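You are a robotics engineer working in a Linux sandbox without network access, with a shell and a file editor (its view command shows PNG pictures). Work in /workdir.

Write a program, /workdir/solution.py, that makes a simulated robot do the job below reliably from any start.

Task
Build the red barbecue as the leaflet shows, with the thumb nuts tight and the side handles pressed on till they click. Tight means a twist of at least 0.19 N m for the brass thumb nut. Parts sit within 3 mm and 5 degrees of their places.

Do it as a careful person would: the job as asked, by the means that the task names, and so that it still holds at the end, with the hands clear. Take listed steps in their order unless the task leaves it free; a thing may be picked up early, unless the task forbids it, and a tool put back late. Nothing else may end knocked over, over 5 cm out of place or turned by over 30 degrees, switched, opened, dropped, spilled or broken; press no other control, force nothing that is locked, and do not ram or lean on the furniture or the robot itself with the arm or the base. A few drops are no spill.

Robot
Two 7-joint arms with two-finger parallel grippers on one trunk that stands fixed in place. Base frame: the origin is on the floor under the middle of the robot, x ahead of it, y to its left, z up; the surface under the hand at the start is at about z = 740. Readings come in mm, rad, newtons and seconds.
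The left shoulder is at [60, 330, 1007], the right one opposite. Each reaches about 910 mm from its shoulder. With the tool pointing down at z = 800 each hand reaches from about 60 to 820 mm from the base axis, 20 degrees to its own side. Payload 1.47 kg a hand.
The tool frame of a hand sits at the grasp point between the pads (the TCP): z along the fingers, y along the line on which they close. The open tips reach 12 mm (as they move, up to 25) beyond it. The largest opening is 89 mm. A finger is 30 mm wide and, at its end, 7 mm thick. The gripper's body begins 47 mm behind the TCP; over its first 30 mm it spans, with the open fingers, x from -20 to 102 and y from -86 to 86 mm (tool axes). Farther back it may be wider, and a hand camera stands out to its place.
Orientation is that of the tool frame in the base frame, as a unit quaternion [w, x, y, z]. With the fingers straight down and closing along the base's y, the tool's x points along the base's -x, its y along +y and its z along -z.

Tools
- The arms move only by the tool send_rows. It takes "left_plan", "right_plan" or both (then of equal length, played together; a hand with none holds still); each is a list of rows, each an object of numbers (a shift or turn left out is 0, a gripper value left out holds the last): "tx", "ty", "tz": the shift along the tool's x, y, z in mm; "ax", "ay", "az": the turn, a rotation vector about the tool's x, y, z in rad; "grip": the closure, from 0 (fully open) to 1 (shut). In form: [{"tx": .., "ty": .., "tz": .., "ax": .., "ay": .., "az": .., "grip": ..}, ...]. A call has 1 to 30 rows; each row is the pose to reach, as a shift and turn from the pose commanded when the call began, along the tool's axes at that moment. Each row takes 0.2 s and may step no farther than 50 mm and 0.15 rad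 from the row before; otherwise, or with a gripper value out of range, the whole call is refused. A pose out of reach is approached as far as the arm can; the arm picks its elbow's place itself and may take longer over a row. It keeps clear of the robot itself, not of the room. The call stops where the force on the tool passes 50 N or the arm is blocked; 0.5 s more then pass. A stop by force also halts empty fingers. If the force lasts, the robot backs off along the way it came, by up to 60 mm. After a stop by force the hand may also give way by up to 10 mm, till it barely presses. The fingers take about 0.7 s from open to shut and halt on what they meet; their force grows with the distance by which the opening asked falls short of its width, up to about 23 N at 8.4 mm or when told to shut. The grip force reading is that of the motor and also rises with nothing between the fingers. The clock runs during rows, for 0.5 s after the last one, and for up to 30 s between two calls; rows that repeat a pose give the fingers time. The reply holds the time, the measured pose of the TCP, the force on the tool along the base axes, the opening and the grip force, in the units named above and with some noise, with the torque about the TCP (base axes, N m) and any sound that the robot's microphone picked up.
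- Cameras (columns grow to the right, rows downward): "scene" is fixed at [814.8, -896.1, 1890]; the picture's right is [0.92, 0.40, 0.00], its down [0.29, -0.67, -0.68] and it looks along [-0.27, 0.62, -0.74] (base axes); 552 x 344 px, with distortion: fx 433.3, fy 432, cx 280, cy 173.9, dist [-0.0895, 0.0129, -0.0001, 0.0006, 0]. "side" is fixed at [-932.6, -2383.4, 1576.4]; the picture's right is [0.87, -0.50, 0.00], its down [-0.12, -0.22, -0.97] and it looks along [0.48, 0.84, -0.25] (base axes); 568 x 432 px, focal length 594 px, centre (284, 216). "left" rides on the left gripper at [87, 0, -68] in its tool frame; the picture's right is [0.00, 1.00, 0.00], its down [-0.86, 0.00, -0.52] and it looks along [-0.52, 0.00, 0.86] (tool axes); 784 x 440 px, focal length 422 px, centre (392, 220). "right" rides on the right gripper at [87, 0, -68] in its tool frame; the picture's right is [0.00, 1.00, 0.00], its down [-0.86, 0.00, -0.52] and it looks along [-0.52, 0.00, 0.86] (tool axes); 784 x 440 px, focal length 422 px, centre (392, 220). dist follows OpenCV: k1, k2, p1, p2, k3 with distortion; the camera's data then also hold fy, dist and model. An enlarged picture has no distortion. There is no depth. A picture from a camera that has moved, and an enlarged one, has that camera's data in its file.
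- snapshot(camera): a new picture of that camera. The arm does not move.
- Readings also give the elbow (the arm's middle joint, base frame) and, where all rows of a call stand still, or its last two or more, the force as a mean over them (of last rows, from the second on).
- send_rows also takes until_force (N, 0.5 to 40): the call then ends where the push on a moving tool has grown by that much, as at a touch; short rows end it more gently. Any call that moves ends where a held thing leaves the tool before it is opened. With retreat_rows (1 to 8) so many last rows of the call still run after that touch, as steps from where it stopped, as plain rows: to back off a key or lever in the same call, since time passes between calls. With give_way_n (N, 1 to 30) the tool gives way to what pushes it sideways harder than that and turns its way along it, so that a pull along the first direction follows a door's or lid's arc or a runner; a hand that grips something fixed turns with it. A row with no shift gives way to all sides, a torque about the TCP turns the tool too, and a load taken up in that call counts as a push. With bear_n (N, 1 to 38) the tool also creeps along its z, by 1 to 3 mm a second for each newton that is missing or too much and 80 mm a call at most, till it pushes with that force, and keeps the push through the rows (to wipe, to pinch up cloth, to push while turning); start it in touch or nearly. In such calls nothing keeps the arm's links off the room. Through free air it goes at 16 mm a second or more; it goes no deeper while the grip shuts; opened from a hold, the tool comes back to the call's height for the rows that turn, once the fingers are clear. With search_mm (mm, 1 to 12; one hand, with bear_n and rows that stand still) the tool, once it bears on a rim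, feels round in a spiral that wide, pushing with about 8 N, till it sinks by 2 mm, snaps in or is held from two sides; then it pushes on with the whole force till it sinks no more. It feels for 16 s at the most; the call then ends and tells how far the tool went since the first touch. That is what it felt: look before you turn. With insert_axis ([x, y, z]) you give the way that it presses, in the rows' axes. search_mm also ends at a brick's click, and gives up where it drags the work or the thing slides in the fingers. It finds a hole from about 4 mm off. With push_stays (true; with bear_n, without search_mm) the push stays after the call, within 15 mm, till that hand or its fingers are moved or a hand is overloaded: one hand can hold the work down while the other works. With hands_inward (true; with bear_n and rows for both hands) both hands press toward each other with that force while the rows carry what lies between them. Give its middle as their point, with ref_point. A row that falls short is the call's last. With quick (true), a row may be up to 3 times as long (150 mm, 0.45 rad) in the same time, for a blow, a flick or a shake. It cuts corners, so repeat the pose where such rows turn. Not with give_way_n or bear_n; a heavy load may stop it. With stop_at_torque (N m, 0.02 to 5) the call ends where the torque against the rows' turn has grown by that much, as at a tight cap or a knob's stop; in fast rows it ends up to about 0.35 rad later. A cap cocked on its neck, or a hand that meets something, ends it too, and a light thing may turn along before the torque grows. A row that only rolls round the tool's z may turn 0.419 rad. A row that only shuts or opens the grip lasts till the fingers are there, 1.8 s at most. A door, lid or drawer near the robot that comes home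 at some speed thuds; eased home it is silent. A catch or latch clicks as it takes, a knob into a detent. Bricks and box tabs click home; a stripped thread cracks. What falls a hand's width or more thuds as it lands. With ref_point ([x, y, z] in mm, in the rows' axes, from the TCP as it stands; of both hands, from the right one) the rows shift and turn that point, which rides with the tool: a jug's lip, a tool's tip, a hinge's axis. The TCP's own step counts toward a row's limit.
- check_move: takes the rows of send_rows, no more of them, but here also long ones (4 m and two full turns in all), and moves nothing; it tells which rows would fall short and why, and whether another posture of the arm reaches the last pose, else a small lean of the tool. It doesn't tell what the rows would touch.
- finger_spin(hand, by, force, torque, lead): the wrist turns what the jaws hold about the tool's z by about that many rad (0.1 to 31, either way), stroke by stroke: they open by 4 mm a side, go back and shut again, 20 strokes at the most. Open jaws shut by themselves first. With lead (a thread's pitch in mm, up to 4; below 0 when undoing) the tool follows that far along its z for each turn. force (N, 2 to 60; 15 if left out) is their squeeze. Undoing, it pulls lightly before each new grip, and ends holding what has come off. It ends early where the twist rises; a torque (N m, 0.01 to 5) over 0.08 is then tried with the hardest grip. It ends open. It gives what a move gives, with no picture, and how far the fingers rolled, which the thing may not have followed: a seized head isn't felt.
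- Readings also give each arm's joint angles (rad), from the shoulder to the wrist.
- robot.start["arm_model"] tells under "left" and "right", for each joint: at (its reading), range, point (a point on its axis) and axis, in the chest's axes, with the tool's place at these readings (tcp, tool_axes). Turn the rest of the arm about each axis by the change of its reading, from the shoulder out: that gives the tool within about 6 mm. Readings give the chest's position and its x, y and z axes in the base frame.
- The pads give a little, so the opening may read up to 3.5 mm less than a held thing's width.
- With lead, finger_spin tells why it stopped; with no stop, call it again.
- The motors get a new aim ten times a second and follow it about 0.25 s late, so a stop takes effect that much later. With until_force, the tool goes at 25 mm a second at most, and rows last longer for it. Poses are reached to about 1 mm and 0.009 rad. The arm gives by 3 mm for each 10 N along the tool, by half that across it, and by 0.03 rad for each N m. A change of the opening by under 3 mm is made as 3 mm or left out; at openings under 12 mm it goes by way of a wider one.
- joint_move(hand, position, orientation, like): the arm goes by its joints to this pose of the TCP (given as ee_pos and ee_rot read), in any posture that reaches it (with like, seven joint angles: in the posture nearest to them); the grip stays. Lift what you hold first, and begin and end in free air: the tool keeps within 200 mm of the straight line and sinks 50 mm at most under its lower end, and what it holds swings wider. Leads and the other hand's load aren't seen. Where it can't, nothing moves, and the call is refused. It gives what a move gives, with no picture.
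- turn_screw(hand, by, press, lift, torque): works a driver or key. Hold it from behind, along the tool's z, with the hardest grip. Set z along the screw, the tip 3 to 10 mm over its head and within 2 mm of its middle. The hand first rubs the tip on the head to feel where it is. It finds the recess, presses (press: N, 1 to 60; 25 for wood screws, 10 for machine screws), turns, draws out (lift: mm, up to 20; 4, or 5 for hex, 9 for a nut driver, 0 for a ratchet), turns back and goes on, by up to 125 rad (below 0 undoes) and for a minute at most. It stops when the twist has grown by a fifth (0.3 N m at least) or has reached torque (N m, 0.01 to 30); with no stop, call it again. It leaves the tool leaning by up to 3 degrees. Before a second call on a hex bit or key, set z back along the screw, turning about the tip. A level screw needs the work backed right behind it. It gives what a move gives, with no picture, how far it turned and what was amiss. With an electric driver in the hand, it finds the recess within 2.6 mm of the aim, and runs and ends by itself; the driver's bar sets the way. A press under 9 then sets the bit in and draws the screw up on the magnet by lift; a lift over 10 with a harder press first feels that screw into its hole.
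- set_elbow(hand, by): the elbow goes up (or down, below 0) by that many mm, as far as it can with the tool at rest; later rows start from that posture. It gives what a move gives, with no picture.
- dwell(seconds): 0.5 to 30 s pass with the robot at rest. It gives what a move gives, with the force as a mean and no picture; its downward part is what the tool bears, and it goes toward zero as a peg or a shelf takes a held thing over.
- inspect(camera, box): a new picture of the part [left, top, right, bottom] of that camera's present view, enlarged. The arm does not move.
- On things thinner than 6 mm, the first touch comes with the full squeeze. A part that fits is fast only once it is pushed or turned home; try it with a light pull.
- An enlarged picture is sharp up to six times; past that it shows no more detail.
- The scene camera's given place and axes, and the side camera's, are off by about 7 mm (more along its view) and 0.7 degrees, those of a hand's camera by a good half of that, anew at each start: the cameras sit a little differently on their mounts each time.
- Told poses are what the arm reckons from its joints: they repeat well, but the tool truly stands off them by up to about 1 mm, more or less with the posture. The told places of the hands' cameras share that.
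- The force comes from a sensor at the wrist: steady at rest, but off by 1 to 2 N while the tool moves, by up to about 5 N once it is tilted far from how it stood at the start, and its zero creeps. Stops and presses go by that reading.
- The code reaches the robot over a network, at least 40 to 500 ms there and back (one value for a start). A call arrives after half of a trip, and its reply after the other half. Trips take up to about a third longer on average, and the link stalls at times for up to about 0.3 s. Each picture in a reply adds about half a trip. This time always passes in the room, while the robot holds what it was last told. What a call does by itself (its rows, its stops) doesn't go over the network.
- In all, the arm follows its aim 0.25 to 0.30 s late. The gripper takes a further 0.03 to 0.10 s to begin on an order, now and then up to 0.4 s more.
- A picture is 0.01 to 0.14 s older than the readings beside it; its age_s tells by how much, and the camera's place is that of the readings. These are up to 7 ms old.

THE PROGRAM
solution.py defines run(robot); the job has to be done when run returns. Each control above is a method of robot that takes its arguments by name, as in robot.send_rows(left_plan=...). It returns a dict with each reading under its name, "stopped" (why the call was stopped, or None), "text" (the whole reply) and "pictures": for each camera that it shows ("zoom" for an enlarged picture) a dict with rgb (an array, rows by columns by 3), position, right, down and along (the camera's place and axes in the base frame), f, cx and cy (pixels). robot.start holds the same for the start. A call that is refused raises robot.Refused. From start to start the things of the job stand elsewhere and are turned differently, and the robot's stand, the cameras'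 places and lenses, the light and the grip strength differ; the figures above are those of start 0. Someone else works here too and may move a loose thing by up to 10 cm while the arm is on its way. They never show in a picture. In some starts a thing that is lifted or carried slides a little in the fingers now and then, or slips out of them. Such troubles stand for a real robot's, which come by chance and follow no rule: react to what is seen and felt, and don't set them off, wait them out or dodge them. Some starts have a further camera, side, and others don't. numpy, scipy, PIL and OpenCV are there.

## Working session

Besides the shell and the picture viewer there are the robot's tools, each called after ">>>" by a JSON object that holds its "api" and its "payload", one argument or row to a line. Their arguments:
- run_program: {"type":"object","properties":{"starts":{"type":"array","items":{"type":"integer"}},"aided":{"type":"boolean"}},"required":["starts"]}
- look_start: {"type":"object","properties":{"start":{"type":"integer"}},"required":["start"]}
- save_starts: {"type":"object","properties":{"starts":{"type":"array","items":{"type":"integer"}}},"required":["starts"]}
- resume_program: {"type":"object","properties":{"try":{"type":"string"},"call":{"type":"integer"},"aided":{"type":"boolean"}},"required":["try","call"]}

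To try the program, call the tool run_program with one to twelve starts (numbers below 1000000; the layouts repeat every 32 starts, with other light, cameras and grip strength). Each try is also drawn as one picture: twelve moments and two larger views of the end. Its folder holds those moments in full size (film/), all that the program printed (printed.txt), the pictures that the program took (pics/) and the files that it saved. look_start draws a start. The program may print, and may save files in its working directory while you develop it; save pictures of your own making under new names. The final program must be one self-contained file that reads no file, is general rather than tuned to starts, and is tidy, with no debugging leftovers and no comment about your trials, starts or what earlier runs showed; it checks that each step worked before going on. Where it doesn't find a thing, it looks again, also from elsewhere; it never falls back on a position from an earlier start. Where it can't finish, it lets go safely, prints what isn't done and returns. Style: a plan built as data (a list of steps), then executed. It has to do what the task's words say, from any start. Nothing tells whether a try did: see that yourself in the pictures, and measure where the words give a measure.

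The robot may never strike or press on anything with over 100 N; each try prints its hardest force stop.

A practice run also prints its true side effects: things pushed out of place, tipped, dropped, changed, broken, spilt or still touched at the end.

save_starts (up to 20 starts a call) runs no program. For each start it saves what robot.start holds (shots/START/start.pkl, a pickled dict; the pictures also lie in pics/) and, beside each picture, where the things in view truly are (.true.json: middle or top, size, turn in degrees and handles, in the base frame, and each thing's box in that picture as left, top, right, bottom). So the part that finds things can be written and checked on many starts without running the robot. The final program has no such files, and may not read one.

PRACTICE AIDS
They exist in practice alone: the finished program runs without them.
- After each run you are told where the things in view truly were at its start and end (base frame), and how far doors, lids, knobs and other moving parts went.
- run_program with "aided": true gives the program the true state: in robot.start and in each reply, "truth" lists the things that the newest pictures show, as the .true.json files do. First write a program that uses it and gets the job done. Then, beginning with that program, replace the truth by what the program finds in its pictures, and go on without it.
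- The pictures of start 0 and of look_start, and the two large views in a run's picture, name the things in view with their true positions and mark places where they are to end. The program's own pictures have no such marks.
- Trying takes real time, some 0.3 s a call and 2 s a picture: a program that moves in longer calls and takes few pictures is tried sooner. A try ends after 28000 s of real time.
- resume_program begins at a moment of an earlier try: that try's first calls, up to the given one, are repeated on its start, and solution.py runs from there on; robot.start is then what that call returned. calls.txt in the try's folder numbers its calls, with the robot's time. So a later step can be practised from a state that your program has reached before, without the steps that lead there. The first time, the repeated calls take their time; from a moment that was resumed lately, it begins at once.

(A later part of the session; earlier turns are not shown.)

```bash
cd /workdir && cat src/10_geometry.py src/15_models.py
```

```text
"""Builds the red table barbecue in the order of its leaflet.

Units are mm, rad and N.  A pose is a 4 x 4 matrix.  The hand cameras are calibrated on the
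firebox, parts are found by fitting solid models to the edges in the pictures, and each part is
measured in the hand over its place, set down by feel and measured again.
"""
import collections
import contextlib
import functools
import itertools
from dataclasses import dataclass, field

import cv2
import numpy as np
from numpy.linalg import inv as inverse
from scipy import ndimage
from scipy.optimize import least_squares
from scipy.spatial.distance import cdist
from scipy.spatial.transform import Rotation

TABLE_Z = 740.0
HANDS = ("left", "right")
OTHER = {"left": "right", "right": "left"}
SIDE = {"left": 1.0, "right": -1.0}
UP = np.array([0.0, 0.0, 1.0])


# ---------------------------------------------------------------------------------------------
# Poses
# ---------------------------------------------------------------------------------------------

def pose(position=(0, 0, 0), turn=(0, 0, 0)):
    """The pose with this position and rotation vector."""
    matrix = np.eye(4)
    matrix[:3, :3] = cv2.Rodrigues(np.array(turn, float))[0]
    matrix[:3, 3] = position
    return matrix


def flat(x, y, z=0.0, yaw=0.0):
    """An upright pose."""
    return pose((x, y, z), (0, 0, yaw))


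def carry(matrix, points):
    """Points of a frame, expressed in the frame that its pose is given in."""
    return np.asarray(points, float) @ matrix[:3, :3].T + matrix[:3, 3]


def raised(matrix, height):
    return pose((0, 0, height)) @ matrix


def turn_of(matrix):
    return Rotation.from_matrix(matrix[:3, :3]).as_rotvec()


def yaw_of(matrix):
    return np.arctan2(matrix[1, 0], matrix[0, 0])


def tilt_of(matrix):
    return np.arccos(np.clip(matrix[2, 2], -1, 1))


def apart(a, b):
    """Distance and angle between two poses."""
    step = inverse(a) @ b
    return np.linalg.norm(step[:3, 3]), np.linalg.norm(turn_of(step))


def wrap(angle, period=2 * np.pi):
    return (angle + period / 2) % period - period / 2


def unit(vectors):
    return vectors / np.maximum(np.linalg.norm(vectors, axis=-1, keepdims=True), 1e-9)


# ---------------------------------------------------------------------------------------------
# Solid models
# ---------------------------------------------------------------------------------------------

def ring(radius, z, x=0.0, y=0.0, corners=24):
    angles = (np.arange(corners) + 0.5) * 2 * np.pi / corners
    radius /= np.cos(np.pi / corners / 1.4)
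    return np.c_[x + radius * np.cos(angles), y + radius * np.sin(angles), np.full(corners, z)]


def rod(radius, low, high, x=0.0, y=0.0, top_radius=None):
    """An upright cylinder or cone.  Every solid is convex and given by its two end faces."""
    return np.array([ring(radius, low, x, y), ring(top_radius or radius, high, x, y)])


def prism(axis, outline, low, high):
    """A solid along an axis (0, 1, 2), its outline given in the two other coordinates."""
    return np.array([np.insert(np.array(outline, float), axis, end, axis=1) for end in (low, high)])


def block(x0, x1, y0, y1, z0, z1):
    return prism(2, [(x0, y0), (x1, y0), (x1, y1), (x0, y1)], z0, z1)


def lying_rod(axis, radius, low, high, across, z):
    return prism(axis, ring(radius, 0, across, z)[:, :2], low, high)


def guide(axis, low, high, inner, outer, z0, z1, bevel, drop):
    """A wall whose upper edge is bevelled on the inner side."""
    top = inner + np.sign(outer - inner) * bevel
    return prism(axis, [(inner, z0), (outer, z0), (outer, z1), (top, z1), (inner, z1 - drop)], low, high)


def patch(x0, x1, y0, y1, z):
    return block(x0, x1, y0, y1, z, z)[0]


def mirrored(shapes, axis):
    flip = np.ones(3)
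    flip[axis] = -1
    return list(shapes) + [shape * flip for shape in shapes]


def repeated(shapes, axis, offsets):
    return [shape + offset * np.eye(3)[axis] for offset in offsets for shape in shapes]


class Model:
    """Convex solids, with points along their edges and along the outlines (marks) on their upper faces.

    Details are solids that show but are too small to hide or to hit anything.
    """

    def __init__(self, solids, marks=(), spacing=1.5, details=()):
        self.solids, self.marks, self.details, self.planes, edges = solids, marks, details, [], []
        for a, b in (*solids, *details):
            middle = (a.mean(0) + b.mean(0)) / 2
            a_next, b_next = np.roll(a, -1, 0), np.roll(b, -1, 0)
            normals = unit(np.vstack([np.cross(b_next - a, a_next - b), np.cross(a, a_next).sum(0),
                                      np.cross(b, b_next).sum(0)]))
            anchors = np.vstack([(a + a_next + b + b_next) / 4, a[0], b[0]])
            normals *= np.sign(((anchors - middle) * normals).sum(1))[:, None]
            self.planes.append(np.c_[normals, (normals * anchors).sum(1)])
            sides = normals[:-2]
            edges += [np.c_[a, b, sides, np.roll(sides, 1, 0)],
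                      np.c_[a, a_next, sides, np.tile(normals[-2], (len(a), 1))],
                      np.c_[b, b_next, sides, np.tile(normals[-1], (len(a), 1))]]
        for mark in marks:
            edges.append(np.c_[mark, np.roll(mark, -1, 0), np.tile([0, 0, 1, 0, 0, 0], (len(mark), 1))])
        self.planes = self.planes[:len(solids)]
        self.corners = np.vstack([solid.reshape(-1, 3) for solid in solids])
        self.bounds = np.array([(s.min((0, 1)), s.max((0, 1))) for s in solids])
        self.low, self.high = self.corners.min(0), self.corners.max(0)
        self.middle = (self.low + self.high) / 2
        edges = np.vstack(edges)
        counts = (np.linalg.norm(edges[:, 3:6] - edges[:, :3], axis=1) / spacing + 0.937).astype(int)
        share = np.concatenate([(np.arange(n) + 0.5) / max(n, 1) for n in counts])[:, None]
        edges = np.repeat(edges, counts, axis=0)
        self.points = edges[:, :3] * (1 - share) + edges[:, 3:6] * share
        self.tangents = unit(edges[:, 3:6] - edges[:, :3])
        self.normals = edges[:, 6:].reshape(-1, 2, 3)
        self.sharp = (self.normals[:, 0] * self.normals[:, 1]).sum(1) < 0.9
        probes = np.vstack([self.corners, self.points])
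        self.probes = probes[np.unique((probes / 3).round(), axis=0, return_index=True)[1]]

    def outline(self, eye):
        """Which edge points are creases or silhouettes as seen from this point."""
        facing = np.einsum("nij,nj->ni", self.normals, eye - self.points) > 0
        return np.where(self.sharp, facing.any(1), facing[:, 0] != facing[:, 1])

    def hides(self, points, eye, margin=-0.05):
        """Which points lie behind or in a solid, grown by the margin, as seen from this point."""
        points = np.ascontiguousarray(points.T)
        rays = eye[:, None] - points
        rays[np.abs(rays) < 1e-6] = 1e-6

        def crossed(low, high):
            a, b = ((side.T[..., None] - points[:, None]) / rays[:, None] for side in (low - abs(margin), high + abs(margin)))
            return np.minimum(a, b).max(0).clip(0) <= np.maximum(a, b).min(0)

        hidden = np.zeros(points.shape[1], bool)
        if crossed(self.low[None], self.high[None]).any():
            for planes, near in zip(self.planes, crossed(self.bounds[:, 0], self.bounds[:, 1])):
                if near.any():
                    slope = planes[:, :3] @ rays[:, near]
                    slope[np.abs(slope) < 1e-9] = 1e-9
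                    reach = (planes[:, 3:] + margin - planes[:, :3] @ points[:, near]) / slope
                    hidden[near] |= np.where(slope < 0, reach, 0).max(0).clip(0) < np.where(slope > 0, reach, 1).min(0)
        return hidden

    def distance(self, points, enough):
        """About how far the nearest point is from a solid, if nearer than enough; below 0 inside."""
        points = np.ascontiguousarray(points.T)
        points = points[:, ((points > self.low[:, None] - enough) & (points < self.high[:, None] + enough)).all(0)]
        if points.size:
            near = ((self.bounds[:, 0] < points.max(1) + enough) & (self.bounds[:, 1] > points.min(1) - enough)).all(1)
            for planes in itertools.compress(self.planes, near):
                enough = min(enough, (planes[:, :3] @ points - planes[:, 3:]).max(0).min())
        return enough


@dataclass(eq=False)
class Thing:
    """A model at a pose."""
    model: Model
    pose: np.ndarray

    def at(self, new_pose):
        return Thing(self.model, new_pose)

    def middle(self):
        return carry(self.pose, self.model.middle)

    def radius(self):
        return np.linalg.norm(self.model.high - self.model.low) / 2

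    def probes(self):
        return carry(self.pose, self.model.probes)

    def distance(self, points, enough):
        """How near these points come, if nearer than enough."""
        return self.model.distance(carry(inverse(self.pose), points), enough)


def joined(first, *others):
    """The things as one, with the pose of the first."""
    def shapes(name):
        return [carry(inverse(first.pose) @ thing.pose, shape)
                for thing in (first, *others) for shape in getattr(thing.model, name)]

    return Thing(Model(shapes("solids"), shapes("marks"), 2.0, shapes("details")), first.pose)


def clearance(thing, others, enough):
    """The smallest gap between the thing and the others, if smaller than enough."""
    probes = thing.probes()
    for other in others:
        if np.linalg.norm(thing.middle() - other.middle()) < thing.radius() + other.radius() + enough:
            enough = min(other.distance(probes, enough), thing.distance(other.probes(), enough))
    return enough


# ---------------------------------------------------------------------------------------------
# The barbecue, the things around it and the gripper
# ---------------------------------------------------------------------------------------------

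BAYS = (118.0, 0.0, -118.0)
STUD_X, STUD_TOP, BURNER_SEAT, TAB = 82.6, 67.0, 56.0, 3.0
NUT_HEIGHT, NUT_COLLAR, NUT_HEAD = 16.0, 4.7, 10.3


def firebox_model():
    """x runs from the knobs to the back; the origin is on the table under the middle of the body."""
    bevel = (3.0, 4.5)
    end = [block(127, 130.5, -177, 177, 46, 102), block(117.9, 130.5, -175.2, 175.2, 102, 104.8),
           *repeated([guide(1, -20, 20, 126.2, 130.2, 104.8, 113.2, *bevel)], 1, BAYS),
           *repeated([prism(0, [(-1.9, 104.8), (1.9, 104.8), (1.9, 108), (0.6, 112), (-0.6, 112), (-1.9, 108)],
                            117.9, 130.5)], 1, (-59, 59)),
           *mirrored([guide(0, 100, 130.5, 175.2, 180.2, 104.8, 113.2, *bevel)], 1),
           *repeated(mirrored([block(102, 127, 18.1, 34.1, 77.5, 81), guide(0, 102, 127, 28, 34.1, 81, 90.2, *bevel),
                               guide(1, 18.1, 28, 114, 127, 81, 90.2, *bevel)], 1), 1, BAYS)]
    bay = [block(STUD_X - 12.7, STUD_X + 12.7, -12.7, 12.7, 46, BURNER_SEAT), *peg(3, BURNER_SEAT, STUD_TOP, STUD_X, 0),
           block(-91.8, -82, -10.1, 10.1, 46, BURNER_SEAT), lying_rod(0, 3.8, -127, -112, 0, 65.5),
           *mirrored([guide(0, -91.8, -82, 10.1, 17, 46, 72.2, *bevel)], 1)]
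    side = [block(-130.5, 130.5, 177, 180.2, 46, 104.8), block(6.3, 17.7, 19.3, 98.7, 46, 59.5),
            *repeated(peg(2.8, 59.5, 68.7, 12, 0), 1, (29, 89)), block(-49.5, 49.5, 180.2, 221.6, 76, 79),
            *repeated(peg(4, 79, 90.2, 0, 209), 0, (-35, 35)), rod(11.1, 71.4, 105, 112, 192)]
    body = [block(-130.5, 130.5, -180.2, 180.2, 42, 46), block(-158.6, -130.5, -178.8, 178.8, 38, 98)]
    marks = mirrored([ring(7.8, 105, 112, 192)], 1) + [ring(radius, 71.3, -102, -212) for radius in (23.4, 27.8)]
    return Model(body + mirrored(end, 0) + repeated(bay, 1, BAYS) + mirrored(side, 1), marks, 2.0)


def peg(radius, low, high, x, y):
    return [rod(radius, low, high - 1.2, x, y), rod(radius, high - 1.2, high, x, y, radius - 1.2)]


def fingertip(opening):
    """How far the fingertips reach beyond the grasp point."""
    return 24.9 - 0.00256 * (opening - 18) ** 2


@functools.cache
def gripper_model(opening, whole):
    """The fingers and their body in the tool frame; if whole, also the camera and the wrist."""
    tip, half = fingertip(opening), opening / 2
    elbow_y, elbow_z = np.interp(opening, (0, 27, 53, 89), (49, 61, 71, 82)), -42 - 0.29 * opening
    finger = [block(-15, 15, half, half + 6.5, tip - 42, tip), block(-15, 15, half, half + 12.5, tip - 44, tip - 11),
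              prism(0, [(half, tip - 40), (half + 15, tip - 40), (elbow_y + 5, elbow_z + 4), (elbow_y + 5, elbow_z - 12),
                        (half, elbow_z - 12)], -19, 19)]
    solids = mirrored(finger, 1) + [block(-35, 35, -49, 49, -150, -45)]
    if whole:
        solids += [block(-58, -35, -35, 35, -116, -80), block(35, 106, -45, 45, -110, -58), rod(52, -300, -150)]
    return Model(solids, spacing=6.0)


FIREBOX = firebox_model()
KNOBS = Model([*repeated([lying_rod(0, 17, -180, -158.6, 0, 68)], 1, BAYS), lying_rod(1, 7, 178.8, 208, -144, 66),
               rod(28, 66, 71.3, -102, -212), *mirrored(mirrored([rod(12, 0, 42, 105, 155)], 0), 1)], spacing=6.0)
TABLE = Model([block(-375, 375, -600, 600, -30, 0)], spacing=30.0)
WALL_AND_SHELF = Model([block(378, 480, -700, 700, 0, 900), block(-800, 380, 620, 700, 0, 900)], spacing=40.0)
LEAFLET = Model([prism(1, [(0, 1), (166, 300), (168, 299), (2, 0)], -210, 210), block(2, 194, -210, 210, 0, 1)],
                spacing=4.0)
BOARD = Model([block(-120, 120, -50, 50, 0, 14), *repeated([rod(2.4, 14, 22, -39, 25)], 0, (-56, 0, 56))], spacing=2.0)
BOARD_HOLES = (flat(90, 25, 4), flat(90, -25, 4))
PEDESTAL = Model([rod(72, 0, 330)], spacing=15.0)


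@dataclass(eq=False)
class Kind:
    """A kind of part.  Its origin is on its underside, its x along its length."""
    name: str
    count: int
    model: Model
    tone: str
    turns: int          # in how many directions it looks the same; 0 if it is round
    width: float        # between the fingers
    sides: tuple        # the heights between which the fingers may hold it
    holds: tuple        # where along its length they may, the best place first
    lead: float         # how far it goes down from the first touch to its seat
    seen_at: float = 0  # the height at which it shows best from above, if not its middle


def burner_model():
    def section(x, half):
        return prism(0, half + [(-y, z) for y, z in half[::-1]], x, x)[0]

    neck = np.array([section(-14.8, [(13.9, 0), (14, 2.7), (13.9, TAB)]), section(-32.1, [(5, 1.5), (9.3, 9.4), (5, 17.7)])])
    ports = repeated(mirrored([block(-41.9, -40.1, 5.8, 7.6, 14, 16.7)], 1), 0, -6 * np.arange(18))
    return Model([block(-14.8, 15, -14, 14, 0, TAB), neck, lying_rod(0, 9.1, -157, -32.1, 0, 9.4),
                  lying_rod(0, 9.6, -186, -157, 0, 9.4)], [ring(3.5, TAB), patch(-181, -163, -3, 3, 19.4)], 1.3, ports)


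BURNER = Kind("burner", 3, burner_model(), "steel", 1, 18.0, (2, 18), (-70, -95, -55), 17.0)
NUT = Kind("thumb nut", 3, Model([rod(2.9, -0.1, 0), rod(7.7, 0, NUT_COLLAR), rod(12, NUT_COLLAR, NUT_HEIGHT)],
                                 [ring(2.9, NUT_HEIGHT)], 0.8), "brass", 0, 24.0, (6, NUT_HEIGHT), (0,), 9.0, 18.0)
CHANNEL = Kind("flame channel", 2, Model(
    [block(-45, 45, -6.5, 6.5, 0, 14)],
    mirrored([ring(3.2, 14, 30)], 0) + repeated([patch(-1.5, 1.5, -0.7, 0.7, 14)], 0, np.arange(-21, 22, 6)), 1.0,
    mirrored([rod(3.2, -0.1, 0, 30)], 0)), "steel", 2, 13.0, (3, 14), (0, -15, 15, -30, 30), 10.0)
TENT = Kind("heat tent", 3, Model(mirrored([prism(0, [(0, 20), (27, 8.6), (26, 7.9), (0, 18.9)], -113, 113),
                                            block(-113, 113, 26, 27, 0, 8.6)], 1), spacing=2.0),
            "black", 2, 54.0, (1.5, 8.6), (0, -15, 15), 10.0)
GRATE = Kind("grate", 3, Model(mirrored([block(118.5, 125, -56, 56, 0, 13)], 0) + repeated(
    [block(-118.5, 118.5, -3, 3, 0, 13)], 1, np.arange(-2, 3) * 26.5), spacing=2.0), "black", 2, 59.0, (2, 13), (0,), 9.0)
HANDLE = Kind("side handle", 2, Model([block(-56, 56, -11, 11, 0, 13), prism(0, [
    (-12.2, 14), (12.2, 14), (12.2, 19.8), (11.3, 21.9), (9.2, 22.8), (-9.2, 22.8), (-11.3, 21.9), (-12.2, 19.8)], -57.4, 57.4)]),
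    "black", 2, 24.4, (10, 20), (0, -20, 20, -40, 40), 12.0)
CUP = Kind("grease cup", 1, Model([rod(19, 0, 3, top_radius=22), rod(22, 3, 24), rod(25.5, 24, 26), rod(22, 26, 42)],
                                  [ring(21, 42)], 1.0),
           "steel", 0, 44.0, (28, 42), (0,), 24.0)
POST = Kind("rack post", 2, Model([rod(4.5, 0, 1.5, top_radius=6), rod(6, 1.5, 108), rod(3.6, 108, 121.5),
                                   rod(3.6, 121.5, 124, top_radius=1.6)], spacing=1.0),
            "steel", 0, 12.0, (68, 108), (0,), 31.0, 116.0)
RACK = Kind("warming rack", 1, Model(
    mirrored([rod(9.4, 0, 16, 192), block(179, 183.4, -28, 28, 0, 16)], 0)
    + [lying_rod(0, 2, -179, 179, 13 * index, 14) for index in range(-2, 3)], mirrored([ring(4.2, 16, 192)], 0)),
    "steel", 2, 56.0, (5, 16), (0,), 17.0, 13.0)
KINDS = (NUT, GRATE, TENT, RACK, BURNER, HANDLE, CUP, CHANNEL, POST)
```

```bash
cd /workdir && cat src/20_vision.py src/25_finding.py
```

```text
# ---------------------------------------------------------------------------------------------
# Fitting models to pictures
# ---------------------------------------------------------------------------------------------

class Sight:
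    """What a hand camera sees from a pose in the base frame."""

    def __init__(self, camera, grippers=()):
        self.camera, self.grippers = camera, list(grippers)
        self.size, self.focal, self.centre = np.array([784, 440]), 422.0, np.array([391.5, 219.5])

    def pixels(self, points):
        local = carry(inverse(self.camera), points)
        return local[..., :2] / np.maximum(local[..., 2:], 1.0) * self.focal + self.centre

    def scale(self, points):
        """Pixels to the mm at the distance of these points."""
        return self.focal / max(np.median(carry(inverse(self.camera), points)[..., 2]), 30.0)

    def scale_at(self, level):
        """The same in the middle of the picture, for a surface at this level."""
        return self.focal * max(-self.camera[2, 2], 0.4) / max(self.camera[2, 3] - level, 100.0)

    def shows(self, points, blockers):
        pixels = self.pixels(points)
        shown = (pixels > 2).all(1) & (pixels < self.size - 3).all(1)
        for blocker, margin in [(gripper, 2.0) for gripper in self.grippers] + [(thing, -0.3) for thing in blockers]:
            if not shown.any():
                break
            back = inverse(blocker.pose)
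            shown[shown] = ~blocker.model.hides(carry(back, points[shown]), carry(back, self.camera[:3, 3]), margin)
        return shown

    def motion(self, points, tangents, frame):
        """Each edge point's pixel, its edge's normal, and how it moves along that with the frame."""
        pixels, local = self.pixels(points), carry(inverse(self.camera), points)
        across = unit(self.pixels(points + 0.1 * tangents) - pixels)[:, ::-1] * (-1, 1)
        push = np.c_[across, -(across * local[:, :2]).sum(1) / local[:, 2]] * self.focal / local[:, 2:]
        push = push @ (frame[:3, :3].T @ self.camera[:3, :3]).T
        return pixels, across, np.c_[push, np.cross(carry(inverse(frame), points), push)]


class View(Sight):
    """A picture of a hand camera."""

    def __init__(self, picture, hand, mount, grippers):
        axes = np.array([picture[name] for name in ("right", "down", "along")]).T
        self.told = pose(picture["position"], Rotation.from_matrix(axes).as_rotvec())
        super().__init__(self.told @ mount, grippers)
        self.rgb, self.hand, self.mount, self.images = picture["rgb"], hand, mount, {}
        self.before = None      # an earlier view from the same place; what that shows too is background
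        self.size = np.array(self.rgb.shape[1::-1])
        self.focal, self.centre = picture["f"], np.array([picture["cx"], picture["cy"]]) - 0.5

    def colours(self, blur):
        """The logarithm of the colours, blurred by about so many pixels."""
        return log_colours(self, 0.6 * 2 ** max(0, round(np.log2(blur / 0.6))))

    def grain(self):
        """The step between neighbouring pixels that is no more than noise."""
        image = self.colours(0.6)[::4]
        return 0.012 + 1.5 * np.median(np.linalg.norm(image[:, 1:] - image[:, :-1], axis=2))


@functools.lru_cache(12)
def log_colours(view, blur):
    return np.log(cv2.GaussianBlur(view.rgb.astype(np.float32), (0, 0), blur) + 20)


def edge_directions(image, blur, grain):
    """The direction of the edges at each pixel, as a vector of twice its angle."""
    right, down = (np.atleast_3d(cv2.Sobel(image, -1, *order, scale=blur / 8)) for order in ((1, 0), (0, 1)))
    across, along, both = (right * right).sum(2), (down * down).sum(2), (right * down).sum(2)
    directions = np.dstack([along - across, -2 * both]) / (across + along + (1.5 * grain) ** 2)[..., None]
    return cv2.GaussianBlur(directions.astype(np.float32), (0, 0), blur / 2)


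def sample(image, pixels, border=cv2.BORDER_REPLICATE):
    pixels = pixels.clip(-9, 9999).astype(np.float32)
    return cv2.remap(image, pixels[..., 0], pixels[..., 1], cv2.INTER_LINEAR, borderMode=border)


def visible_edges(thing, view, blockers, most=900):
    """Points and tangents, in the base frame, of the thing's edges that the view shows."""
    model = thing.model
    eye = carry(inverse(thing.pose), view.camera[:3, 3])
    foreshortening = np.linalg.norm(np.cross(model.tangents, unit(eye - model.points)), axis=1)
    chosen = np.flatnonzero(model.outline(eye) & (np.arange(len(model.points)) * 0.618 % 1 < 1.1 * foreshortening))
    chosen = chosen[view.shows(carry(thing.pose, model.points[chosen]), [])]
    chosen = chosen[::len(chosen) // (2 * most) + 1]
    chosen = chosen[view.shows(carry(thing.pose, model.points[chosen]), blockers)]
    chosen = chosen[~model.hides(model.points[chosen], eye)]
    return carry(thing.pose, model.points[chosen]), model.tangents[chosen] @ thing.pose[:3, :3].T


class Edges:
    """What a picture shows across a model's edges, and how these would move with the model."""

    def __init__(self, view, points, tangents, reach, frame):
        scale = view.scale(points)
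        self.reach, self.blur = max(reach * scale, 0.9), max(0.25 * scale, 0.5)
        pixels, self.across, self.jacobian = view.motion(points, tangents, frame)
        along = self.across[:, ::-1] * (1, -1)
        step = max(0.5, self.reach / 8)
        offsets = np.arange(-2 * self.reach - 3 * step, 2 * self.reach + 3.1 * step, step)
        spots = self.across[:, None] * offsets[:, None] + along[:, None] * max(1.5, 0.4 * scale) * np.c_[-1:2][..., None, None]

        def steps_in(picture, pixels):
            profile = sum(sample(picture.colours(max(step, 0.12 * scale)), pixels[:, None] + line) for line in spots) / 3
            return profile[:, 2:] - profile[:, :-2]

        steps = steps_in(view, pixels)
        rise = np.linalg.norm(steps, axis=2)
        if view.before:
            same = view.before.pixels(carry(view.told @ view.mount @ inverse(view.camera), points))
            rise = np.minimum(rise, np.linalg.norm(steps - steps_in(view.before, same), axis=2))
        before, middle, after = rise[:, :-2], rise[:, 1:-1], rise[:, 2:]
        peak = (middle > before) & (middle >= after)
        self.offsets = offsets[2:-2] + step * peak * 0.5 * (after - before) / (np.abs(2 * middle - before - after) + 1e-6)
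        faint = view.grain + 0.25 * middle.max(1, keepdims=True)
        self.strength = peak * middle ** 3 / (middle ** 3 + faint ** 3)

    def pull(self, shift):
        """Where each point is drawn to, and how surely, once the model has shifted so."""
        weights = self.strength * np.exp(-0.5 * ((self.offsets - (self.jacobian @ shift)[:, None]) / self.reach) ** 2)
        total = weights.sum(1)
        return (weights * self.offsets).sum(1) / (total + 1e-9), total / (total + 0.3) / (8 * self.blur ** 2)

    def match(self, shift):
        misses = (self.offsets - (self.jacobian @ shift)[:, None]) / (1.8 * self.blur)
        return (self.strength * np.exp(-0.5 * misses ** 2)).max(1)


@dataclass
class Fit:
    pose: np.ndarray
    match: float = 0.0      # the share of the edges that the pictures show where they should
    weakest: float = 0.0    # that of the edges that fix it along its length or across it, whichever is less
    information: np.ndarray = None
    count: int = 0          # of the edge points in sight

    def merit(self):
        return 0.7 * self.match + 0.3 * self.weakest

    def convinces(self):
        return self.match > 0.38 and self.weakest > 0.25


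def fit(thing, views, blockers, spread, reaches, frame=None):
    """Moves the thing until its edges lie on those of the pictures.

    spread tells how far it is likely to shift and turn along the axes of the frame, reaches how
    many mm from its edges the pictures are searched in each round.
    """
    frame = thing.pose if frame is None else frame
    prior = np.diag(np.maximum(spread, 1e-6) ** -2.0)
    local, total, result = inverse(frame) @ thing.pose, np.zeros(6), Fit(thing.pose)
    for reach in reaches:
        seen = [(view, *visible_edges(thing.at(result.pose), view, blockers)) for view in views]
        views = [view for view, points, _ in seen if len(points)]
        edges = [Edges(view, points, tangents, reach, frame @ pose(total[:3]))
                 for view, points, tangents in seen if len(points) > 5]
        if not edges:
            return Fit(thing.pose)
        shift = np.zeros(6)
        for _ in range(6):
            information, drawn = np.zeros((6, 6)), -prior @ total
            for edge in edges:
                target, weight = edge.pull(shift)
                information += edge.jacobian.T @ (edge.jacobian * weight[:, None])
                drawn += edge.jacobian.T @ (weight * target)
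            shift = np.linalg.solve(information + prior, drawn)
        total += shift
        matches = np.concatenate([edge.match(shift) for edge in edges])
        shares = (unit(np.vstack([edge.jacobian[:, :3] for edge in edges])) @ local[:3, :2]) ** 2
        result = Fit(frame @ pose(total[:3], total[3:]) @ local, matches.mean(),
                     ((matches @ shares + 2 * matches.mean()) / (shares.sum(0) + 2)).min(), information, len(matches))
    return result


def grid(*axes):
    """All points of a grid, given (half range, step) or 0 for each axis."""
    ticks = [np.arange(-round(axis[0] / axis[1]), round(axis[0] / axis[1]) + 1) * axis[1] if axis else [0.0]
             for axis in axes]
    return np.stack(np.meshgrid(*ticks, indexing="ij"), axis=-1)


def agreement(view, directions, points, tangents, turns, places):
    """For each of many poses of some edge points, how well each of them runs along the picture's edges."""
    ends, scores = np.stack([points, points + 0.5 * tangents])[:, None], []
    for first in range(0, len(places), 500):
        pixels = view.pixels(ends @ turns[first:first + 500].transpose(0, 2, 1) + places[first:first + 500, None])
        right, down = unit(pixels[1] - pixels[0]).transpose(2, 0, 1)
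        found = sample(directions, pixels[0], cv2.BORDER_CONSTANT)
        scores.append(np.float32(found[..., 0] * (right ** 2 - down ** 2) + found[..., 1] * 2 * right * down))
    return np.vstack(scores)


def scan(thing, views, blockers, shifts, step, frame=None, count=3):
    """The poses on a grid of shifts, step mm apart, where the thing's edges agree best with the pictures."""
    frame = thing.pose if frame is None else frame
    moves = shifts.reshape(-1, 6)
    turns = frame[:3, :3] @ Rotation.from_rotvec(moves[:, 3:]).as_matrix()
    scores = np.zeros(len(moves))
    for view in views:
        points, tangents = visible_edges(thing, view, blockers)
        if len(points) > 5:
            blur, some = max(step * view.scale(points) * 0.7, 1.2), slice(None, None, len(points) // 250 + 1)
            scores += len(points) * agreement(
                view, edge_directions(view.colours(blur / 2), blur, view.grain), carry(inverse(frame), points[some]),
                tangents[some] @ frame[:3, :3], turns, carry(frame, moves[:, :3])).mean(1)
    scores = scores.reshape(shifts.shape[:-1])
    peaks = np.flatnonzero(scores == ndimage.maximum_filter(scores, 3))
    best = peaks[np.argsort(-scores.flat[peaks])[:count]]
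    return [frame @ pose(moves[index, :3], moves[index, 3:]) @ inverse(frame) @ thing.pose for index in best]


def best_fit(thing, poses, views, blockers, spread, reaches, frame=None):
    fits = [fit(thing.at(start), views, blockers, spread, reaches, frame) for start in poses]
    return max(fits, key=Fit.merit, default=Fit(thing.pose))


# How far a thing is likely to be off along and about the axes of a frame, and how far at the most.
LYING = (3, 3, 0.7, 0.003, 0.003, 0.03), (10, 10, 0, 0, 0, 0.08)
IN_HAND = (2, 1, 2, 0.006, 0.05, 0.01), (20, 0, 12, 0, 0.25, 0)
SETTLED = (0.5, 0.5, 0.7, 0.003, 0.03, 0.003), (4, 0, 8, 0, 0.15, 0)
SEATED = (0.4, 0.4, 0.3, 0.002, 0.002, 0.003), (2, 2, 8, 0.1, 0.1, 0)
PASSED = (2, 2, 2, 0.05, 0.03, 0.03), (6, 6, 6, 0.1, 0.1, 0)
STANDING = (1.5, 1.5, 0, 0, 0, 0.005), (10, 10, 0, 0, 0, 0.03)


def locate(thing, views, blockers, spread, bounds, frame):
    """The fit of a thing that is likely off by no more than the spread, but may be anywhere within the bounds."""
    near = fit(thing, views, blockers, spread, (1.5, 0.8, 0.4), frame)
    if min(near.match, near.weakest + 0.1) > 0.62:
        return near
    steps = np.repeat([2.0, 2.5 / thing.radius()], 3)
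    poses = scan(thing, views, blockers, grid(*zip(bounds, steps)), 2.0, frame, count=4)
    far = best_fit(thing, poses, views, blockers, np.maximum(spread, np.divide(bounds, 2)), (2, 1.2, 0.8, 0.4), frame)
    return far if far.merit() > near.merit() + 0.05 else near


ARM_ERROR = np.array([0.4, 0.4, 0.4, 0.001, 0.001, 0.001])
MOUNT_ERROR = np.array([4.0, 4.0, 6.0, 0.008, 0.008, 0.008])


def twist_of(matrix):
    return np.r_[matrix[:3, 3], turn_of(matrix)]


def calibrate(firebox, views, mounts, rough):
    """Finds the firebox's pose and the cameras' mounts that agree best with the views; tells how many agree."""
    sightings = []
    for view in views:
        if len(visible_edges(firebox, view, [])[0]) < 300:
            continue
        if rough:
            poses = scan(firebox, [view], [], grid((20, 2.5), (20, 2.5), (15, 5), 0, 0, 0), 2.5, view.camera)
            seen = best_fit(firebox, poses, [view], [], 2 * MOUNT_ERROR, (3, 1.5, 1), view.camera)
        else:
            seen = fit(firebox, [view], [], 3 * ARM_ERROR, (1.5, 0.7), view.camera)
        if seen.match > 0.4:
            doubt = np.linalg.inv(seen.information + 1e-6 * np.eye(6)) + np.diag(ARM_ERROR ** 2)
            sightings.append((view, inverse(view.camera) @ seen.pose, np.linalg.cholesky(np.linalg.inv(doubt)).T))

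    def unpack(values):
        return (firebox.pose @ pose(values[:3], values[3:6]),
                {hand: pose(part[:3], part[3:]) for hand, part in zip(HANDS, values[6:].reshape(2, 6))})

    def errors(values):
        place, tried = unpack(values)
        standing = [(place[2, 3] - TABLE_Z) / 0.2, place[2, 0] / 3e-4, place[2, 1] / 3e-4]
        return np.concatenate([standing, values[6:] / np.tile(MOUNT_ERROR, 2)] + [
            root @ twist_of(inverse(view.told @ tried[view.hand]) @ place @ inverse(seen))
            for view, seen, root in sightings])

    start = np.r_[np.zeros(6), twist_of(mounts["left"]), twist_of(mounts["right"])]
    solution = least_squares(errors, start, loss="soft_l1", f_scale=2.0, x_scale=np.tile(MOUNT_ERROR, 3))
    firebox.pose, found = unpack(solution.x)
    mounts.update(found)
    for view in views:
        view.camera = view.told @ mounts[view.hand]
    return {hand: sum(view.hand == hand for view, _, _ in sightings) for hand in HANDS}


# ---------------------------------------------------------------------------------------------
# Finding things by their colours
# ---------------------------------------------------------------------------------------------

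def silhouette(view, things, grow=0):
    """The pixels that these things cover."""
    mask = np.zeros(view.size[::-1], np.uint8)
    for thing in things:
        key = (id(thing.model), (inverse(view.camera) @ thing.pose).round(3).tobytes())
        if key not in view.images:
            solids = [carry(thing.pose, solid.reshape(-1, 3)) for solid in thing.model.solids]
            view.images[key] = [cv2.convexHull(view.pixels(corners).clip(-3e4, 3e4).round().astype(np.int32))
                                for corners in solids if carry(inverse(view.camera), corners)[:, 2].max() > 5]
        for outline in view.images[key]:
            cv2.fillConvexPoly(mask, outline, 1)
    return cv2.dilate(mask, np.ones((2 * grow + 1,) * 2, np.uint8)) > 0


def tones(view, table, covers):
    """How far each pixel is grey, dark and brass, compared with the wood of the table."""
    if "tones" not in view.images:
        red, green, blue = np.log(cv2.GaussianBlur(view.rgb.astype(np.float32), (0, 0), 1.0) + 6).transpose(2, 0, 1)
        cool, yellow, light = blue - red, green - (red + blue) / 2, (red + green + blue) / 3
        bare = silhouette(view, [table]) & ~silhouette(view, [*view.grippers, *covers], 4)
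        if bare.sum() < 2000:
            bare[:] = True
        counts, steps = np.histogram(cool[bare], np.arange(-1.2, 0.5, 0.02))
        counts = ndimage.gaussian_filter1d(counts.astype(float), 1.5)
        warmest = np.flatnonzero((counts == ndimage.maximum_filter1d(counts, 7)) & (counts > 0.4 * counts.max()))[0]
        wood = np.float32(bare & (np.abs(cool - steps[warmest] - 0.04) < 0.1))

        def above_wood(channel):
            usual = np.median(channel[wood > 0])
            return channel - usual - cv2.blur((channel - usual) * wood, (90, 90)) / (cv2.blur(wood, (90, 90)) + 0.05)

        cool, yellow, light = above_wood(cool), above_wood(yellow), light - np.median(light[wood > 0])
        shares = np.dstack([(cool - 0.06) / 0.09, (-light - 0.45) / 0.3, (yellow - 0.07) / 0.06])
        view.images["tones"] = np.uint8(255 * shares.clip(0, 1))
    return view.images["tones"] / np.float32(255)


class Chart:
    """A map of one level, into which the views are merged."""

    def __init__(self, height, centre, half, cell=2.0):
        self.cell, self.corner = cell, np.asarray(centre[:2]) - half
        xs, ys = (self.corner[axis] + np.arange(0, 2 * half[axis], cell) for axis in (0, 1))
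        self.points = np.dstack(np.broadcast_arrays(xs[:, None], ys, height))

    def flattened(self, view, image):
        return sample(image.astype(np.float32), view.pixels(self.points), cv2.BORDER_CONSTANT)

    def merged(self, views, covers, layer):
        """The mean of each view's layer where nothing covers it, steep views counting most; else 0."""
        total, seen = 0.0, 0.01
        for view in views:
            rays = view.camera[:3, 3] - self.points
            free = cv2.erode(self.flattened(view, ~silhouette(view, [*view.grippers, *covers], 2)), None)
            weight = free * (rays[..., 2] ** 2 / (rays * rays).sum(2)) ** 3
            total, seen = total + layer(view) * weight, seen + weight
        return np.float32(total / seen)

    def tone(self, views, table, covers, tone):
        """1 where the level has the tone, -1 where it is bare."""
        def layer(view):
            grey, dark, brass = self.flattened(view, tones(view, table, covers)).transpose(2, 0, 1)
            wood = (1 - grey) * (1 - brass)
            return {"steel": grey * (1 - 0.7 * dark) - wood, "black": grey * dark - wood, "brass": 2 * brass}[tone]
        return self.merged(views, covers, layer)

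    def edges(self, views, covers):
        """The direction of the level's edges, as two maps of a vector of twice their angle."""
        return self.merged(views, covers, lambda view: edge_directions(
            self.flattened(view, view.colours(0.6)), 1.5, view.grain).transpose(2, 0, 1))

    def stencil(self, model, yaw, band):
        """How far each cell round the model's middle is from the model, seen from above."""
        radius = int((np.linalg.norm((model.high - model.middle)[:2]) + band + 4) / self.cell) + 1
        outside = np.ones((2 * radius + 1,) * 2, np.uint8)
        for solid in model.solids:
            corners = carry(flat(0, 0, 0, yaw), solid.reshape(-1, 3) - model.middle)[:, 1::-1] / self.cell + radius
            cv2.fillConvexPoly(outside, cv2.convexHull((corners * 16).astype(np.int32)), 0, shift=4)
        return cv2.distanceTransform(outside, cv2.DIST_L2, 3) * self.cell

    def best_places(self, model, yaws, score, least, count):
        """The best scores, and the poses on the table that have them; score gives a map for each yaw."""
        peaks = [np.zeros((0, 4))]
        for turn, yaw in enumerate(yaws):
            scores = score(yaw)
            cells = np.argwhere((scores == cv2.dilate(scores, np.ones((7, 7)))) & (scores > least))
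            peaks.append(np.c_[scores[tuple(cells.T)], np.full(len(cells), turn), cells])
        peaks, places = np.vstack(peaks), []
        peaks = peaks[np.argsort(-peaks[:, 0])]
        for rank, (value, turn, *cell) in enumerate(peaks):
            beaten = (np.abs(wrap(peaks[:rank, 1] - turn, len(yaws))) < 3) & (np.abs(peaks[:rank, 2:] - cell) < 4).all(1)
            if not beaten.any():
                middle = flat(*(self.corner + np.array(cell) * self.cell), TABLE_Z, yaws[int(turn)])
                places.append((value, middle @ flat(*-model.middle[:2])))
            if len(places) == count:
                break
        return places

    def places_by_tone(self, model, yaws, tone, band, count):
        """Where the model has the tone and the band round it doesn't."""
        def score(yaw):
            gap = self.stencil(model, yaw, band)
            within, around = (correlate(tone, zone / zone.sum()) for zone in (gap == 0, (gap > 3) & (gap <= 3 + band)))
            return np.minimum(within - around, 4 * within + 0.5) / 2
        return self.best_places(model, yaws, score, 0.25, count)

    def places_by_outline(self, model, yaws, edges, count):
        """Where the model's outline runs along edges."""
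        def score(yaw):
            outline = edge_directions(np.float32(self.stencil(model, yaw, 6) == 0)[..., None], 1.5, 0.1)
            return sum(correlate(edges[axis], outline[..., axis]) for axis in (0, 1)) / np.hypot(*outline.T).sum()
        return self.best_places(model, yaws, score, 0.1, count)


def correlate(chart, stencil):
    return cv2.filter2D(chart, -1, np.float32(stencil), borderType=cv2.BORDER_CONSTANT)


def brass_spots(views, table, covers, known, centre, half, cell):
    """The middles of the spaces in this box that are brass in the most views, the surest first; known nuts apart."""
    points = centre + grid(*((size, cell) for size in half))
    points = points.reshape(len(points), -1, 3)
    score = 0.0
    for view in views:
        brass = tones(view, table, covers)[..., 2] * ~silhouette(view, [part for part in known if part.kind is NUT], 3)
        score += sample(cv2.GaussianBlur(brass, (0, 0), 4 * view.scale_at(centre[2])), view.pixels(points), cv2.BORDER_CONSTANT)
    score *= points[..., 2] > TABLE_Z
    while score.max() > 0:
        near = np.linalg.norm(points - points.reshape(-1, 3)[score.argmax()], axis=2) < 35
        yield points[near & (score >= 0.9 * score.max())].mean(0)
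        score[near] = 0


def nut_at(head):
    return flat(*head) @ flat(0, 0, -NUT_HEAD)


def over_table(table, points, margin):
    return (np.abs(carry(inverse(table.pose), points)[..., :2]) < TABLE.high[:2] - margin).all(-1)


def on_table(thing, place):
    """The place, raised or lowered until the thing touches the table."""
    return raised(place, TABLE_Z - carry(place, thing.model.corners)[:, 2].min())


def settled(thing):
    """The thing's pose; if that nearly stands on the table, the one that does."""
    standing = flat(*thing.pose[:2, 3], TABLE_Z, yaw_of(thing.pose))
    return standing if tilt_of(thing.pose) < 0.04 and abs(thing.pose[2, 3] - TABLE_Z) < 4 else thing.pose


ON_TABLE = np.array([5.0, 5.0, 0.5, 0.004, 0.004, 0.08])


def find_lying(kind, count, views, table, covers, centre, half):
    """The poses of up to so many parts of this kind that rest on the table, the surest first."""
    model = kind.model
    chart = Chart(TABLE_Z + (kind.seen_at or 0.6 * model.high[2]), centre, half)
    length = model.high[0] - model.low[0]
    yaws = np.arange(0, 2 * np.pi / kind.turns, np.pi / max(24, length // 6)) if kind.turns else [0.0]
    tone = chart.tone(views, table, covers, kind.tone) * over_table(table, chart.points, 0)
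    places = chart.places_by_tone(model, yaws, tone, 6, 3 * count + 5)
    if kind is NUT:
        heads = [carry(place, (0, 0, kind.seen_at)) for _, place in places[:count]]
        return [nut_at(next(brass_spots([view for view in views if view.shows(head[None], covers)[0]] or views,
                                        table, covers, [], head, (20, 20, 20), 2), head)) for head in heads]
    spread = ON_TABLE * (1, 1, 1, 1, 1, kind.turns > 0)
    fits = [(score, fit(Thing(model, place), views, covers, spread, (4, 2, 1))) for score, place in places]
    found = []
    for score, result in sorted(fits, key=lambda pair: -pair[0] * pair[1].match ** 2):
        thing = Thing(model, result.pose)
        if result.match > 0.35 and score * result.match > 0.2 and clearance(thing, found, 1.0) >= 1.0:
            found.append(thing)
    return [settled(thing) for thing in found[:count]]


def find_board(views, covers, centre, half):
    """The fit of the board that the posts stand in."""
    chart = Chart(TABLE_Z + 14, centre, half)
    places = chart.places_by_outline(BOARD, np.arange(60) * np.pi / 60, chart.edges(views, covers), 6)
    stand = joined(Thing(BOARD, np.eye(4)), *(Thing(POST.model, hole) for hole in BOARD_HOLES))
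    poses = [place @ turn for _, place in places for turn in (np.eye(4), HALF_TURN)]
    return best_fit(stand, poses, views, covers, ON_TABLE, (3, 1.5))


def fit_nut(centre, views, blockers):
    """The fit of a nut that rests in any attitude with its head at about this point."""
    def tried(head, sway=0.25):
        nut = Thing(NUT.model, head @ flat(0, 0, -NUT_HEAD))
        starts = [nut.pose] + scan(nut, views, [], grid((8, 2), (8, 2), (12, 2), 0, 0, 0), 2.0, pose(centre), 1)
        return best_fit(nut, starts, views, blockers, (3, 3, 3, sway, sway, sway), (2.5, 1.5, 0.8, 0.4), head)

    level = tried(pose(centre), 0.002)
    best = max((tried(flat(*centre, heading) @ pose(turn=(0, tilt, 0))) for tilt in (0.6, 1.57)
                for heading in np.arange(8) * np.pi / 4), key=Fit.merit)
    best = best if abs(np.sin(tilt_of(best.pose))) > 0.2 and best.match > level.match + 0.02 else level
    overturned = tried(best.pose @ pose((0, 0, NUT_HEAD), (np.pi, 0, 0)), 0.002 if best is level else 0.25)
    collar_shows = tilt_of(overturned.pose) > 2 and overturned.match > 0.87 * best.match
    return overturned if collar_shows or overturned.match > best.match else best
```

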